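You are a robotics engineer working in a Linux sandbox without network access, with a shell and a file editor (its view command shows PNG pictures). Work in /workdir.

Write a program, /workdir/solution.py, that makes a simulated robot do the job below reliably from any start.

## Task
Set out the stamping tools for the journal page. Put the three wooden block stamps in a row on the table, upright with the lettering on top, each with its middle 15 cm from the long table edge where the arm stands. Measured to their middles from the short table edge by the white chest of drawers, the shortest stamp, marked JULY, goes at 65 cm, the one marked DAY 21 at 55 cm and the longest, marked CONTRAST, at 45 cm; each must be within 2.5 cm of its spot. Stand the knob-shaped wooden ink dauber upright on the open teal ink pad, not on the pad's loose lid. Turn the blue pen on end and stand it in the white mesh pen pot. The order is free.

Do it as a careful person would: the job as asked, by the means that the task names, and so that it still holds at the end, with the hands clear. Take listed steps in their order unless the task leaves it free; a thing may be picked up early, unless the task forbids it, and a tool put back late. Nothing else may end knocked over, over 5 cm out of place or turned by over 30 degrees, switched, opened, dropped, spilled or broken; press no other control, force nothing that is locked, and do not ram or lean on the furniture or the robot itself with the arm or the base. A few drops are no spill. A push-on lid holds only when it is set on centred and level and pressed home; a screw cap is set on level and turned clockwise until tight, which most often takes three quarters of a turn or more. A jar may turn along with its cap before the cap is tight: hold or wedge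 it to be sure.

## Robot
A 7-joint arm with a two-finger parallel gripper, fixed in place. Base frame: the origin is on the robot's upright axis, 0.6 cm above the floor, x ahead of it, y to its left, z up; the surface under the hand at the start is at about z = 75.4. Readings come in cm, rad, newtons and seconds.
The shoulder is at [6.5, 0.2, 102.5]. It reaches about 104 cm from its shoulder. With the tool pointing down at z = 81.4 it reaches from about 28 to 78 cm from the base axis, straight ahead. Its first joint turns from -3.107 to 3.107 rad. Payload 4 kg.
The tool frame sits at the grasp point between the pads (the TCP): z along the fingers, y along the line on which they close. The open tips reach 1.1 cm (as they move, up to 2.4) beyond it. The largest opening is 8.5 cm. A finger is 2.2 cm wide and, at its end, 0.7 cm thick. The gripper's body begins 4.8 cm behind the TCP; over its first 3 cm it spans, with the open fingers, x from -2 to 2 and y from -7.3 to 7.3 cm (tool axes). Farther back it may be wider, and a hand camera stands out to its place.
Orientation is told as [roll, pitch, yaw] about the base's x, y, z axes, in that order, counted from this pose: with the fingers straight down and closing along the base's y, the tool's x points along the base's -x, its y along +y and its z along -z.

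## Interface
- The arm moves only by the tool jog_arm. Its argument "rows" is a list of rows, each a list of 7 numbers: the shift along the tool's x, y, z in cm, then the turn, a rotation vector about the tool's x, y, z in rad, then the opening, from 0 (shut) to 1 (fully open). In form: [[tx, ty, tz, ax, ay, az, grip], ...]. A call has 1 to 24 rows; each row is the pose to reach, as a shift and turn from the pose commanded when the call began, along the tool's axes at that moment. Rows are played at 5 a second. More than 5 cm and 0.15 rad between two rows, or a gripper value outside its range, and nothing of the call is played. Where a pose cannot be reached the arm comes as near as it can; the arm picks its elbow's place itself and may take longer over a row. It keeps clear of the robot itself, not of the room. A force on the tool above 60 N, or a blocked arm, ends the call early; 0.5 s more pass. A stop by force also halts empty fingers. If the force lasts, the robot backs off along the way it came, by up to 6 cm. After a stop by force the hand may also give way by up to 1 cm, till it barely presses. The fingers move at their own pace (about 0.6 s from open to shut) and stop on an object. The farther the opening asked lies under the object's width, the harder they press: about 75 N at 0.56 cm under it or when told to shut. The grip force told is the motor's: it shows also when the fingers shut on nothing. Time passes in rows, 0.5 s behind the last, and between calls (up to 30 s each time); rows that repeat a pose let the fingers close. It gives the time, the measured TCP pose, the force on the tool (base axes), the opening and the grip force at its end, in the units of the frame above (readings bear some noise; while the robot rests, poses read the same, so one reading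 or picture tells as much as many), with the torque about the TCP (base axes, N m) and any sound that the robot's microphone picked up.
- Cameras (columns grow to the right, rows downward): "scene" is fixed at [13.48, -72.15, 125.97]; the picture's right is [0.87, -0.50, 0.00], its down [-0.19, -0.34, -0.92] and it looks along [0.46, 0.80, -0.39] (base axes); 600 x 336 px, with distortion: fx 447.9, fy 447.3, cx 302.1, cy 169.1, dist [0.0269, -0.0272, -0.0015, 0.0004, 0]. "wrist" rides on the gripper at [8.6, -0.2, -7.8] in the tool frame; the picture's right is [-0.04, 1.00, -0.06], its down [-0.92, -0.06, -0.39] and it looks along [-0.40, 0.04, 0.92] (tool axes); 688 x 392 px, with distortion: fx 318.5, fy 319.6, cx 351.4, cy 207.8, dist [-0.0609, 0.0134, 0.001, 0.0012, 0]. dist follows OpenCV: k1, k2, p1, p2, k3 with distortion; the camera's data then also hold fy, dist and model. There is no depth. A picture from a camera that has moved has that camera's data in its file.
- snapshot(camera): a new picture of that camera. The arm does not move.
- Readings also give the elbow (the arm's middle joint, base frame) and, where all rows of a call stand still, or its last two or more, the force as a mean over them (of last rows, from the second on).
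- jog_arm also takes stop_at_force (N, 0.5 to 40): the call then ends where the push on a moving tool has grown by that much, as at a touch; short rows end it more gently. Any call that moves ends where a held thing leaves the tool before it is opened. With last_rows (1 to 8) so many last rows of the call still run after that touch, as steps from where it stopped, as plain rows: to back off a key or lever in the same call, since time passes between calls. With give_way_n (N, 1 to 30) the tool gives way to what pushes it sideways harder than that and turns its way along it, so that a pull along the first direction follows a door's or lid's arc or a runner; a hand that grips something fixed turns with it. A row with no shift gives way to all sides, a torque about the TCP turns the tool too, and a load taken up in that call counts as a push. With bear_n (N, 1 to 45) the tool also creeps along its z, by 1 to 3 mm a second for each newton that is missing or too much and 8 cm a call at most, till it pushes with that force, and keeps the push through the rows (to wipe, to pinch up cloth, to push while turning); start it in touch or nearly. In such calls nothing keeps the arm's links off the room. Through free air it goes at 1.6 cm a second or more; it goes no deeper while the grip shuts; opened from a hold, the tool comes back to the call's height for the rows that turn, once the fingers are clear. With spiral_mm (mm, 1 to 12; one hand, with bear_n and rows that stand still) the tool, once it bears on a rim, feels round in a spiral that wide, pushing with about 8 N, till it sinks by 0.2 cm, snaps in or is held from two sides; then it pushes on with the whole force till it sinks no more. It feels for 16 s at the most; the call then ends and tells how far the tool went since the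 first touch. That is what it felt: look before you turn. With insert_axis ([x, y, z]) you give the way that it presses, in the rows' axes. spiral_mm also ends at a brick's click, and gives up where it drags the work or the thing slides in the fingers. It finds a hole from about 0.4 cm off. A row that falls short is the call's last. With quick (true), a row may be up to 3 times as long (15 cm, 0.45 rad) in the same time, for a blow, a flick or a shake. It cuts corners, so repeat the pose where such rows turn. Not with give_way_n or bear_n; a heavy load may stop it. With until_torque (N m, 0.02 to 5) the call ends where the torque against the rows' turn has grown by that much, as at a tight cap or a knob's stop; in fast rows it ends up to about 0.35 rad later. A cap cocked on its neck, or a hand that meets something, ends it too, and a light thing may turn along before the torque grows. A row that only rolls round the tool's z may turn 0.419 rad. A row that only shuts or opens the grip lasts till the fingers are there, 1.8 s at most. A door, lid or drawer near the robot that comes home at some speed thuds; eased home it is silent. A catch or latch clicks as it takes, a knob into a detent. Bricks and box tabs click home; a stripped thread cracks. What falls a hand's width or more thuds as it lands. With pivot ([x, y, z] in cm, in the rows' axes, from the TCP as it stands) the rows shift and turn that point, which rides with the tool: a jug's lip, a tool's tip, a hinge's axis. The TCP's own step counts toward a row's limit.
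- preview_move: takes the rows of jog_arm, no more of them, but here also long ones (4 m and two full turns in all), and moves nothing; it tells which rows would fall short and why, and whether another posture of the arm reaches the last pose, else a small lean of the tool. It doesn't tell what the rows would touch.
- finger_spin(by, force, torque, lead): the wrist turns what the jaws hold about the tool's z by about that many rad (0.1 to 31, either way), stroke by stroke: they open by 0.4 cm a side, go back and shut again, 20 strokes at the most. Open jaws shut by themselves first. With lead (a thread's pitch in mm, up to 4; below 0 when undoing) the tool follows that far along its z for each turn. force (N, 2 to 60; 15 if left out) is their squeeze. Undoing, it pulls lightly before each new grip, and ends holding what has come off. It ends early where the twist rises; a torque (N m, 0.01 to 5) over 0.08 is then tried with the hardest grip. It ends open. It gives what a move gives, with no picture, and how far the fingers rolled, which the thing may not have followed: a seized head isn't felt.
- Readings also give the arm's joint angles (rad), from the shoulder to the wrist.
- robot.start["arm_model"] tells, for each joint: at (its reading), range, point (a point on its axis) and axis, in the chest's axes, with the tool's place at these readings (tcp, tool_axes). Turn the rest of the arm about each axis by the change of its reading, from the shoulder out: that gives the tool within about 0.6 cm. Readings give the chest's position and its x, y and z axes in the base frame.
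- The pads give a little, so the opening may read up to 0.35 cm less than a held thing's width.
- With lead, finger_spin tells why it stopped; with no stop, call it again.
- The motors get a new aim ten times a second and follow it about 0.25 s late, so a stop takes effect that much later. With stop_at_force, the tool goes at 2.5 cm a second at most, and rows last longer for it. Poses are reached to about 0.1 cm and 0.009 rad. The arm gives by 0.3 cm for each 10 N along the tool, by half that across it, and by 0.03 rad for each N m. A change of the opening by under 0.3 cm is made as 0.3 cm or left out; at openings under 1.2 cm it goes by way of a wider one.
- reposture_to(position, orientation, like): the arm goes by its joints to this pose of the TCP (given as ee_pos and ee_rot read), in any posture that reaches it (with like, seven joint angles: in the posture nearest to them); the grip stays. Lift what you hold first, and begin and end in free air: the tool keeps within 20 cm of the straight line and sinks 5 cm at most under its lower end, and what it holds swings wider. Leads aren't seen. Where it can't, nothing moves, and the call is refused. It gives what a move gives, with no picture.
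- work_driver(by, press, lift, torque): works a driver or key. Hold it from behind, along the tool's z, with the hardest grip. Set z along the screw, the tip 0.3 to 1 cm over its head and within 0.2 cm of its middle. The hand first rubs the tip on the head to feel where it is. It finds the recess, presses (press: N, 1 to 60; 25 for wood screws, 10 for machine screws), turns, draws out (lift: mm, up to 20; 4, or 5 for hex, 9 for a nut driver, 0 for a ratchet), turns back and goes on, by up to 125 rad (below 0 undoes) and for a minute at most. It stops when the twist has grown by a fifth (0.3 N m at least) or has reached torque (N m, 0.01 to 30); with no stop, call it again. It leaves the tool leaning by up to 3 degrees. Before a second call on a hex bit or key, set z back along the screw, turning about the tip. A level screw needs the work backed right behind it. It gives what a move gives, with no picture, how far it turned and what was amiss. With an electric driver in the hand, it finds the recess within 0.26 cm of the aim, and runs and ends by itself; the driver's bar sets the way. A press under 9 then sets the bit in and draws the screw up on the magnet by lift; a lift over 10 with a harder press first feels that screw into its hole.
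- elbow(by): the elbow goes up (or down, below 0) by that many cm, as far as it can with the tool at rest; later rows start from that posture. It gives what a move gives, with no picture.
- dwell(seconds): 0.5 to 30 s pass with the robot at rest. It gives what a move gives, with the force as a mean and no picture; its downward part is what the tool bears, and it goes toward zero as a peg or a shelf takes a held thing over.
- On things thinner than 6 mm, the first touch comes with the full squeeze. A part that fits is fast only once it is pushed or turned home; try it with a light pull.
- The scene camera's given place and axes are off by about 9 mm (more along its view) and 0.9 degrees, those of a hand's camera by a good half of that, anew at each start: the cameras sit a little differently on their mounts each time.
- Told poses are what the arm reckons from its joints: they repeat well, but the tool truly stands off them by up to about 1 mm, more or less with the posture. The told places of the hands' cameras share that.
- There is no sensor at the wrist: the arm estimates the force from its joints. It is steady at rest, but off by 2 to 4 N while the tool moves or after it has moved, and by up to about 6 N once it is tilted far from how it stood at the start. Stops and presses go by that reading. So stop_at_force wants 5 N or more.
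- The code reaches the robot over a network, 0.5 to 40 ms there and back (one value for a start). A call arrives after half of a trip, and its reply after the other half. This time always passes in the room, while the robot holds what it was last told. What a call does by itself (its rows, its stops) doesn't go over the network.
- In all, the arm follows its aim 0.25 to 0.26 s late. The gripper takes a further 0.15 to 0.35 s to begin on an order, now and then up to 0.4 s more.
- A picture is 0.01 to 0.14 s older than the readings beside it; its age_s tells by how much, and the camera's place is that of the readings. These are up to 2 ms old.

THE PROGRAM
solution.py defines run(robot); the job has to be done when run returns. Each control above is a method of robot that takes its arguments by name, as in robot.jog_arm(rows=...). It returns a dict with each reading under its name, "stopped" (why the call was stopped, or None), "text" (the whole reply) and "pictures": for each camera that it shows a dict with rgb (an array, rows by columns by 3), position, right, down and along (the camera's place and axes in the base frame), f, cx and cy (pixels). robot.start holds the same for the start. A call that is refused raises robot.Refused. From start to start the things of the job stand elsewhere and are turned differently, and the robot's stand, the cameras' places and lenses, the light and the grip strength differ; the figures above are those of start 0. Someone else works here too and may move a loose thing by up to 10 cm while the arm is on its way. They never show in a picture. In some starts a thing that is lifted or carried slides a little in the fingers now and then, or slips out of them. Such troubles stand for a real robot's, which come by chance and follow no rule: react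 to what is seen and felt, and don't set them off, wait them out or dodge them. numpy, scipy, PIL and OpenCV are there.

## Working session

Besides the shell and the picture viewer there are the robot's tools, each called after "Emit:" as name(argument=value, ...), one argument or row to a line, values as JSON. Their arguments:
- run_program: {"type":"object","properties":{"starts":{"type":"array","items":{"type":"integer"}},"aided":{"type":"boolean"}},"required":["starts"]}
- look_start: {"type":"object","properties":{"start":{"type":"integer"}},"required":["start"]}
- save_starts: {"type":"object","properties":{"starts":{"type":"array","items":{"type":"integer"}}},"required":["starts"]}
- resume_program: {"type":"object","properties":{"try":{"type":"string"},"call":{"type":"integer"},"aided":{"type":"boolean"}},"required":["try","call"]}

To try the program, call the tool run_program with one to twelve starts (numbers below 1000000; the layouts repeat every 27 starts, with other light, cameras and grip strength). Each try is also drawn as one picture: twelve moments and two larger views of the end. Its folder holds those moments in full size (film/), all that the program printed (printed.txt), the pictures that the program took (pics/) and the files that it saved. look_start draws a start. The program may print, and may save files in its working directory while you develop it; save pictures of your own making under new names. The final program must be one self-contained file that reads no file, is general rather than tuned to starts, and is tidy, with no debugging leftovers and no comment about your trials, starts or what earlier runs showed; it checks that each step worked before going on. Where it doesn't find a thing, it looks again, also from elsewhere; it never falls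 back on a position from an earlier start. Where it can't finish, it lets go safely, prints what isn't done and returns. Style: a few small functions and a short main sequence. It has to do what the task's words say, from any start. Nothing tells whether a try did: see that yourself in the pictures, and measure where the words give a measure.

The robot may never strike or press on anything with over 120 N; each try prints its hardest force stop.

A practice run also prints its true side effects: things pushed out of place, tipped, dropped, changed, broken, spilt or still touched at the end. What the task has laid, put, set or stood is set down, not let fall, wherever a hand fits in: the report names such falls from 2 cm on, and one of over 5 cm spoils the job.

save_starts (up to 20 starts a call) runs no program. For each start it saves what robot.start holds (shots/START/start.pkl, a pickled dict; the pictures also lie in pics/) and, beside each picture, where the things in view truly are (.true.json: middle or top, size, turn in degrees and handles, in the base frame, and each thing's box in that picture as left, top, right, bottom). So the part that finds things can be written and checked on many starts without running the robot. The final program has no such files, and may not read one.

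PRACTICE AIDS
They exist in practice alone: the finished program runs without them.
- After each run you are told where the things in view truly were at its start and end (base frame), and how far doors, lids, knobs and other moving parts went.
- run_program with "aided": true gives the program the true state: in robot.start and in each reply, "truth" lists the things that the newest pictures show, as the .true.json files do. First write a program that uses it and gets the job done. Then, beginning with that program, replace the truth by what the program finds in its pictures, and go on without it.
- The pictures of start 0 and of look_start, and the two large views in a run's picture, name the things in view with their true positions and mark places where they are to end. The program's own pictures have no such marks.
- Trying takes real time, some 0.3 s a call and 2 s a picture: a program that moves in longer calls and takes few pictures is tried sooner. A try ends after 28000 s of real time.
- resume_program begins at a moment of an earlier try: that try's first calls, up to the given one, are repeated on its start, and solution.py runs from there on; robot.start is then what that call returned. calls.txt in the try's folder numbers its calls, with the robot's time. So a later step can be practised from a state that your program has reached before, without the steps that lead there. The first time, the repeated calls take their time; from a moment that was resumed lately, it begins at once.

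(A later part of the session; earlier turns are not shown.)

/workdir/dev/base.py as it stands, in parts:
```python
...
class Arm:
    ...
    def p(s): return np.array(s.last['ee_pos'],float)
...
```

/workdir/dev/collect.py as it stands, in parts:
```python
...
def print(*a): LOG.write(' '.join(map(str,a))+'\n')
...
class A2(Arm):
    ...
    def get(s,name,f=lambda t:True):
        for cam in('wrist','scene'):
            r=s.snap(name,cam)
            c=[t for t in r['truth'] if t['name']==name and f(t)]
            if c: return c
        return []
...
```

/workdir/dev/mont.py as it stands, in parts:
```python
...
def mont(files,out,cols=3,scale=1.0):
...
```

```bash
cd /workdir; mkdir -p src; cat > src/10_head.py <<'E'
"""Set out the stamping tools: dauber on the ink pad, stamps in a row, blue pen in the pot.

Lengths are in cm and angles in rad, in the robot's base frame. A hand pose is a TCP position with a
heading (the way the hand's camera side faces) and a lean (of the fingers, towards the heading).
"""
from collections import namedtuple
from itertools import product

import cv2
import numpy as np
from scipy import ndimage
from scipy.optimize import least_squares, minimize
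from scipy.sparse.csgraph import connected_components
from scipy.spatial import cKDTree
from scipy.spatial.transform import Rotation

UP = np.array([0.0, 0.0, 1.0])
E
cat > dev/vis0.py <<'E'
exec(open('/workdir/src/10_head.py').read())
import pickle, sys, time
sys.path.insert(0,'/workdir/dev'); from mont import mont
np.set_printoptions(precision=2,suppress=True,linewidth=200)
def hand_boxes(opening):
    half=opening/2; tip=1.1+1.3*np.sqrt(max(0,1-(opening/8.5)**2))
    boxes=[((-1.1,1.1),(s*half,s*(half+0.8)),(tip-3.8,tip)) for s in(-1,1)]
    boxes+=[((-1.5,1.5),(s*half,s*(half+2.4)),(tip-6,tip-3.6)) for s in(-1,1)]
    boxes+=[((-2,2),(s*1,s*7.3),(-7.8,tip-5.6)) for s in(-1,1)]
    return boxes
class View:
    def __init__(self, picture, tcp, tool, opening):
        self.K=np.array([[picture['f'],0,picture['cx']],[0,picture.get('fy',picture['f']),picture['cy']],[0,0,1]])
        dist=np.array(picture.get('dist',np.zeros(5)),float)
        self.rgb=cv2.undistort(np.asarray(picture['rgb'],np.float32),self.K,dist)
        self.eye=np.array(picture['position'],float)
        self.axes=np.array([picture[k] for k in('right','down','along')],float).T
        free=(cv2.undistort(np.ones(self.rgb.shape[:2],np.float32),self.K,dist)>0.99).astype(np.uint8)
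        for box in hand_boxes(opening):
            px=self.pixels(np.array(list(product(*box)))@tool.T+tcp)
            cv2.fillConvexPoly(free,cv2.convexHull(px.astype(np.int32)),0)
        self.free=cv2.erode(free,np.ones((45,45),np.uint8))
    def adjust(self,mount):
        self.eye=self.eye+self.axes@mount[:3]; self.axes=self.axes@Rotation.from_rotvec(mount[3:]).as_matrix()
    def pixels(self,pts):
        q=(pts-self.eye)@self.axes@self.K.T
        return q[...,:2]/np.maximum(q[...,2:],0.1)
    def rays(self,px):
        return np.c_[px,np.ones(len(px))]@np.linalg.inv(self.K).T
    def points(self,px,z):
        r=self.rays(px)@self.axes.T
        return self.eye+r*((z-self.eye[2])/r[:,2])[:,None]
    def homography(self,z):
        return self.K@self.axes.T@np.c_[np.eye(3)[:,:2],z*UP-self.eye]
    def plan(self,origin,z,cell,size,image=None):
        H=self.homography(z)@np.array([[cell,0,origin[0]],[0,cell,origin[1]],[0,0,1]])
        return cv2.warpPerspective(self.rgb if image is None else image,H,size,flags=cv2.INTER_LINEAR|cv2.WARP_INVERSE_MAP)
def load(run):
    L=pickle.load(open(f'/workdir/runs/{run}/log.pkl','rb')); G={}; truth={}
    for r in L:
        if 'state' not in r: continue
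        s=r['state']; R=Rotation.from_euler('xyz',s['ee_rot']).as_matrix()@np.diag([-1.,1,-1])
        G.setdefault(r['tag'],[]).append(View(r['pictures']['wrist'],np.array(s['ee_pos']),R,s['opening']))
        for t in r['truth']:
            if t not in truth.setdefault(r['tag'],[]): truth[r['tag']].append(t)
    return G,truth
def grain(v):
    g=np.log(v.rgb.mean(2)+10); g=cv2.GaussianBlur(g,(0,0),1.0)-cv2.GaussianBlur(g,(0,0),6)
    return g
def matches(a,b,z,cell=0.15,half=20,search=16):
    mid=(a.points(a.K[None,:2,2],z)+b.points(b.K[None,:2,2],z))[0,:2]/2; origin=mid-250*cell
    A,B=(v.plan(origin,z,cell,(500,500),grain(v)) for v in(a,b))
    ok=a.plan(origin,z,cell,(500,500),a.free)&b.plan(origin,z,cell,(500,500),b.free)
    ok=cv2.erode(ok,np.ones((2*(half+search)+1,)*2,np.uint8),borderValue=0)
    c=cv2.goodFeaturesToTrack(A,60,0.002,25,mask=ok,blockSize=15); out=[]
    for x,y in ([] if c is None else c[:,0].astype(int)):
        r=half+search
        s=cv2.matchTemplate(B[y-r:y+r+1,x-r:x+r+1],A[y-half:y+half+1,x-half:x+half+1],cv2.TM_CCOEFF_NORMED)
        s=cv2.resize(s,None,fx=5,fy=5,interpolation=cv2.INTER_CUBIC)
        _,best,_,at=cv2.minMaxLoc(s)
        if best>0.75: out.append([x,y,x+(at[0]-2)/5-search,y+(at[1]-2)/5-search])
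    out=np.reshape(out,(-1,2,2))*cell+origin
    return [v.rays(v.pixels(np.c_[out[:,k],np.full(len(out),z)])) for k,v in enumerate((a,b))]
def calibrate(views,z,fixz=False):
    pairs=[(a,b,*matches(a,b,z)) for i,a in enumerate(views) for b in views[:i] if np.linalg.norm(a.eye-b.eye)<50]
    pairs=[p for p in pairs if len(p[2])]
    E=[np.concatenate([np.tile(p[k].eye,(len(p[2]),1)) for p in pairs]) for k in(0,1)]
    A=[np.concatenate([np.tile(p[k].axes,(len(p[2]),1,1)) for p in pairs]) for k in(0,1)]
    D=[np.concatenate([p[2+k] for p in pairs]) for k in(0,1)]
    def res(x):
        P=[]
        for e,a,d in zip(E,A,D):
            e=e+a@x[:3]; r=np.einsum('nij,nj->ni',a,Rotation.from_rotvec(x[3:6]).apply(d))
            P.append(e+r*((z+x[6]-e[:,2])/r[:,2])[:,None])
        return np.r_[(P[0]-P[1])[:,:2].ravel(),x[:3]*0.1,x[6]*(100 if fixz else 0.01)]
    x=np.zeros(7)
    for sc in(0.5,0.08): x=least_squares(res,x,loss='cauchy',f_scale=sc).x
    return x,len(D[0]),np.median(abs(res(x)))
E
cat > dev/t_cal.py <<'E'
from vis0 import *
for s in (0,1,8,15,18,20):
    G,T=load(f'007_start{s}'); z=[t for t in T['survey'] if 'front strip' in t['name']][0]['top'][2]
    t=time.time()
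    for zz,fix in((75.9,False),(z,True)):
        x,n,m=calibrate(G['survey'],zz,fix); print(s,z,round(zz+x[6],2),x[:3],np.degrees(x[3:6]),n,round(m,3),round(time.time()-t,1))
    pickle.dump(x[:6],open(f'/workdir/dev/mount{s}.pkl','wb'))
    if s==8: mont([(v.rgb[...,::-1]*(0.6+0.4*v.free[...,None])).astype(np.uint8) for v in [G['survey'][7]]+[G[k][i] for k,i in(('side',0),('side',2),('over',0))]],'/workdir/dev/m.png',2)
E
cd dev; python3 t_cal.py
```

```text
0 75.4 71.56 [-0.45  0.25  3.66] [ 0.27 -0.39  0.04] 1672 0.06 3.2
0 75.4 75.4 [-0.36  0.17 -0.18] [ 0.26 -0.37  0.02] 1736 0.063 6.5
1 75.3 74.0 [ 0.74 -0.11  0.87] [-0.22  0.8   0.09] 947 0.055 2.8
1 75.3 75.3 [ 0.81 -0.1  -0.42] [-0.24  0.79  0.1 ] 1022 0.053 5.7
8 76.6 75.14 [ 0.05 -0.5   1.42] [0.11 0.39 0.25] 768 0.065 2.5
8 76.6 76.6 [ 0.04 -0.37 -0.04] [0.09 0.34 0.24] 717 0.063 5.1
15 76.8 73.48 [0.54 0.55 4.08] [-0.53  0.03 -0.03] 1457 0.065 2.8
15 76.8 76.8 [0.59 0.6  0.77] [-0.54  0.02 -0.  ] 1380 0.071 5.9
18 76.0 70.8 [0.27 0.06 5.04] [-0.52  0.23  0.24] 1610 0.095 2.9
18 76.0 76.0 [ 0.63  0.13 -0.11] [-0.49  0.22  0.23] 1596 0.099 5.9
20 75.3 74.98 [ 0.01  0.02 -0.51] [0.02 0.14 0.19] 1299 0.056 2.5
20 75.3 75.3 [-0.01  0.01 -0.83] [0.01 0.16 0.18] 1383 0.059 5.0
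```

View /workdir/dev/m.png

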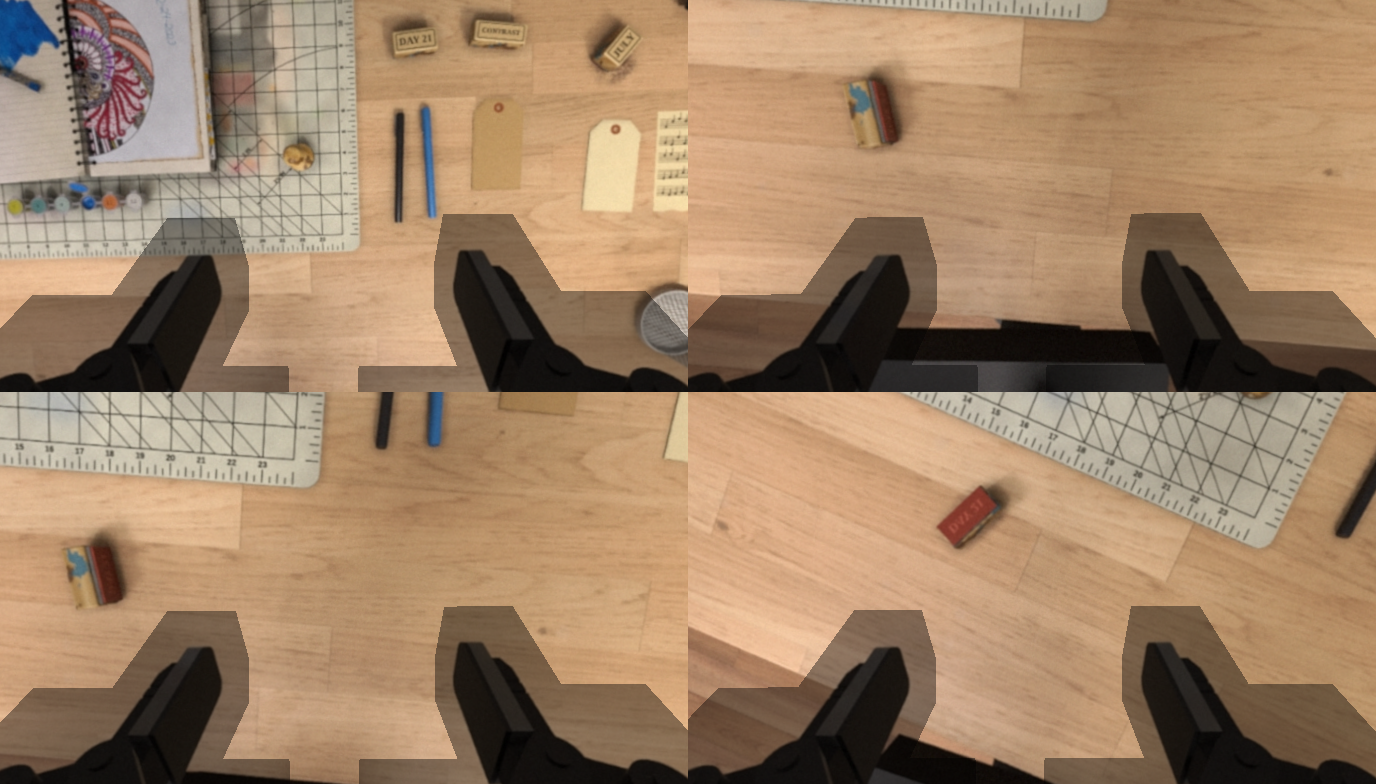

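```bash
cd /workdir/dev; cat >> vis0.py <<'E'
def detail(v):
    if not hasattr(v,'det'):
        g=np.log(v.rgb+0.15*np.median(v.rgb)); v.det=cv2.GaussianBlur(g,(0,0),1.0)-cv2.GaussianBlur(g,(0,0),3.0)
    return v.det
def relief(ref,others,z,top=15,thr=0.022):
    a=detail(ref); ea=cv2.blur((a*a).sum(2),(7,7))
    g=cv2.GaussianBlur(np.log(ref.rgb+0.15*np.median(ref.rgb)),(0,0),1.0)
    edges=cv2.Canny(*[(cv2.Sobel(g,-1,*d)*125).astype(np.int16) for d in((1,0),(0,1))],thr*700,thr*1000,L2gradient=True)
    ys,xs=np.nonzero((edges>0)&(ref.free>0))
    H=ref.eye[2]-z; base=max(np.linalg.norm(o.eye-ref.eye) for o in others)
    hs=H-1/np.arange(1/(H+0.6),1/(H-top),1.3/(base*ref.K[0,0]))
    cost=np.full((len(hs),len(others),len(xs)),np.nan,np.float32); size=a.shape[1::-1]; one=np.ones((1,3),np.float32)
    for k,o in enumerate(others):
        src=np.where(o.free[...,None]>0,detail(o),np.float32(100))
        for i,h in enumerate(hs):
            M=o.homography(z+h)@np.linalg.inv(ref.homography(z+h))
            b=cv2.warpPerspective(src,M,size,flags=cv2.INTER_LINEAR|cv2.WARP_INVERSE_MAP,borderValue=(100,)*3)
            eb=cv2.blur(cv2.transform(b*b,one),(7,7))[ys,xs]; ab=cv2.blur(cv2.transform(a*b,one),(7,7))[ys,xs]
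            cost[i,k]=np.where(eb<3,2*ab/(ea[ys,xs]+eb+3e-4),0)
    s=np.sort(np.maximum(cost,0),axis=1)[:,::-1]
    score=s[:,:2].mean(1); total=score+0.15*s[:,2:].sum(1)+0.08*(hs<0.5)[:,None]
    i=total.argmax(0); n=np.arange(len(xs))
    ok=(score[i,n]>0.75)&(i>0)&(i<len(hs)-1)
    P=ref.points(np.c_[xs,ys][ok],z+hs[i[ok]])
    return P,ref.rgb[ys[ok],xs[ok]]
def cloud(views,z):
    parts=[relief(v,sorted(views,key=lambda o:np.linalg.norm(o.eye-v.eye))[1:5],z)[0] for v in views]
    keep=[]
    for i,P in enumerate(parts):
        T=cKDTree(np.vstack(parts[:i]+parts[i+1:])); keep.append(P[T.query(P,k=2)[0][:,1]<0.25])
    P=np.vstack(keep); return P[cKDTree(P).query(P,k=10)[0][:,-1]<0.5]
def draw(P,z,lo,size,cell):
    im=np.zeros((int(size[0]/cell),int(size[1]/cell),3),np.uint8); P=P[np.argsort(P[:,2])]
    r=((lo[0]+size[0]-P[:,0])/cell).astype(int); c=((lo[1]+size[1]-P[:,1])/cell).astype(int); ok=(r>=0)&(c>=0)&(r<im.shape[0])&(c<im.shape[1])
    h=P[:,2]-z
    col=cv2.applyColorMap((np.sqrt(np.clip(h/14,0,1))*255).astype(np.uint8)[:,None],cv2.COLORMAP_TURBO)[:,0]; col[h<0.6]=70
    im[r[ok],c[ok]]=col[ok]; return im
def prep(s):
    G,T=load(f'007_start{s}'); z=[t for t in T['survey'] if 'front strip' in t['name']][0]['top'][2]
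    m=pickle.load(open(f'/workdir/dev/mount{s}.pkl','rb'))
    for g in G.values():
        for v in g: v.adjust(m)
    return G,T,z
E
cat > t_rel.py <<'E'
from vis0 import *
ims=[];ims2=[]
for s in (0,1):
    G,T,z=prep(s); t=time.time()
    P=cloud(G['survey'],z); print(len(P),time.time()-t); ims.append(draw(P,z,(15,-60),(90,130),0.15))
    for k in ('stamps','dauber','pad','side'):
        t=time.time(); P=cloud(G[k],z); c=G[k][0].eye; print(k,len(P),time.time()-t); ims2.append(draw(P,z,(c[0]-15,c[1]-21.6),(30,43.3),0.1))
mont(ims,'m.png',2); mont(ims2,'m2.png',4); mont(['m.png','m2.png'],'m.png',1)
E
python3 t_rel.py
```

```text
159309 32.80621933937073
stamps 56670 18.226633071899414
dauber 92894 18.178630590438843
pad 52447 17.502052545547485
side 42057 15.370311975479126
120066 33.82137322425842
stamps 48963 18.357950925827026
dauber 117915 26.312267780303955
pad 65218 41.889344453811646
side 49808 33.02988815307617
```

View /workdir/dev/m.png

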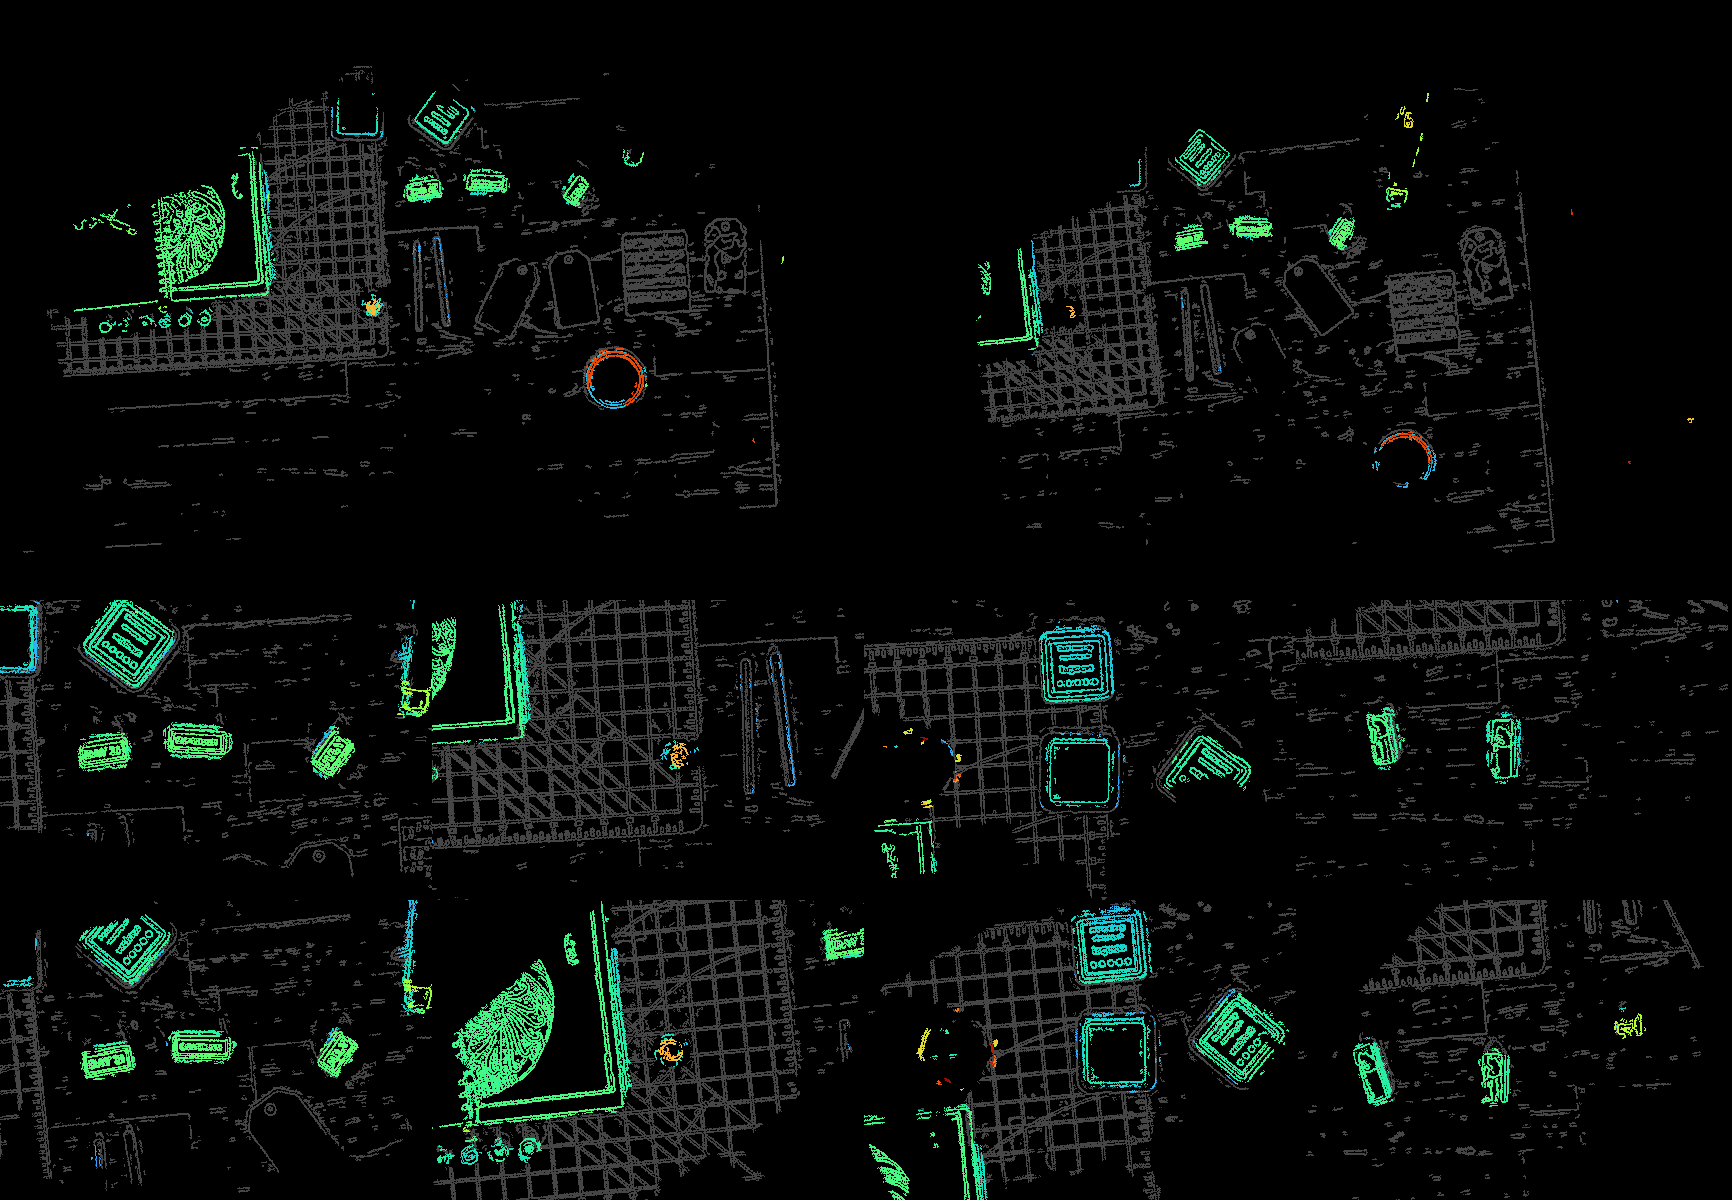

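```bash
cd /workdir/dev; cat > t_z.py <<'E'
from vis0 import *
ims=[]
def crop(v,c,z):
    im=v.plan((c[0]-5,c[1]-5),z,1/28,(280,280)); im=np.clip(im*130/np.median(v.rgb),0,255).astype(np.uint8)[::-1,:,::-1].copy()
    for k in range(11): im[0:5,min(279,k*28)]=255; im[min(279,k*28),0:5]=255
    return im
for s in (0,18,20,1,8,15):
    G,T,z=prep(s)
    f=lambda k,n,L=None:[t for t in T[k] if t['name']==n and (L is None or t['size'][0]==L)][-1]['centre']
    if 'lying' in G: ims+=[crop(G['lying'][0],f('lying','ink dauber'),z+1.4)]
    elif s==1: ims+=[crop(G['end'][0],f('end','rubber stamp',4.0),z+4)]
    else: ims+=[crop(G['stamps'][0],f('stamps','rubber stamp',5.8),z+2.5)]
    ims+=[crop(G['dauber'][2],f('dauber','ink dauber'),z+5.7),crop(G['pad'][0],f('pad','teal ink pad'),z+1.7),crop(G['stamps'][0],f('stamps','rubber stamp',5.0 if s<10 else 4.0),z+2.5)]
    c=min([t['centre'] for t in T['pen'] if t['name']=='pen cap'],key=lambda c:c[1]); ims.append(crop(G['pen'][3],c,z+0.5))
mont([ims[i*5+j] for j in range(5) for i in range(6)],'m.png',6)
E
python3 t_z.py
```

```text
(no output)
```

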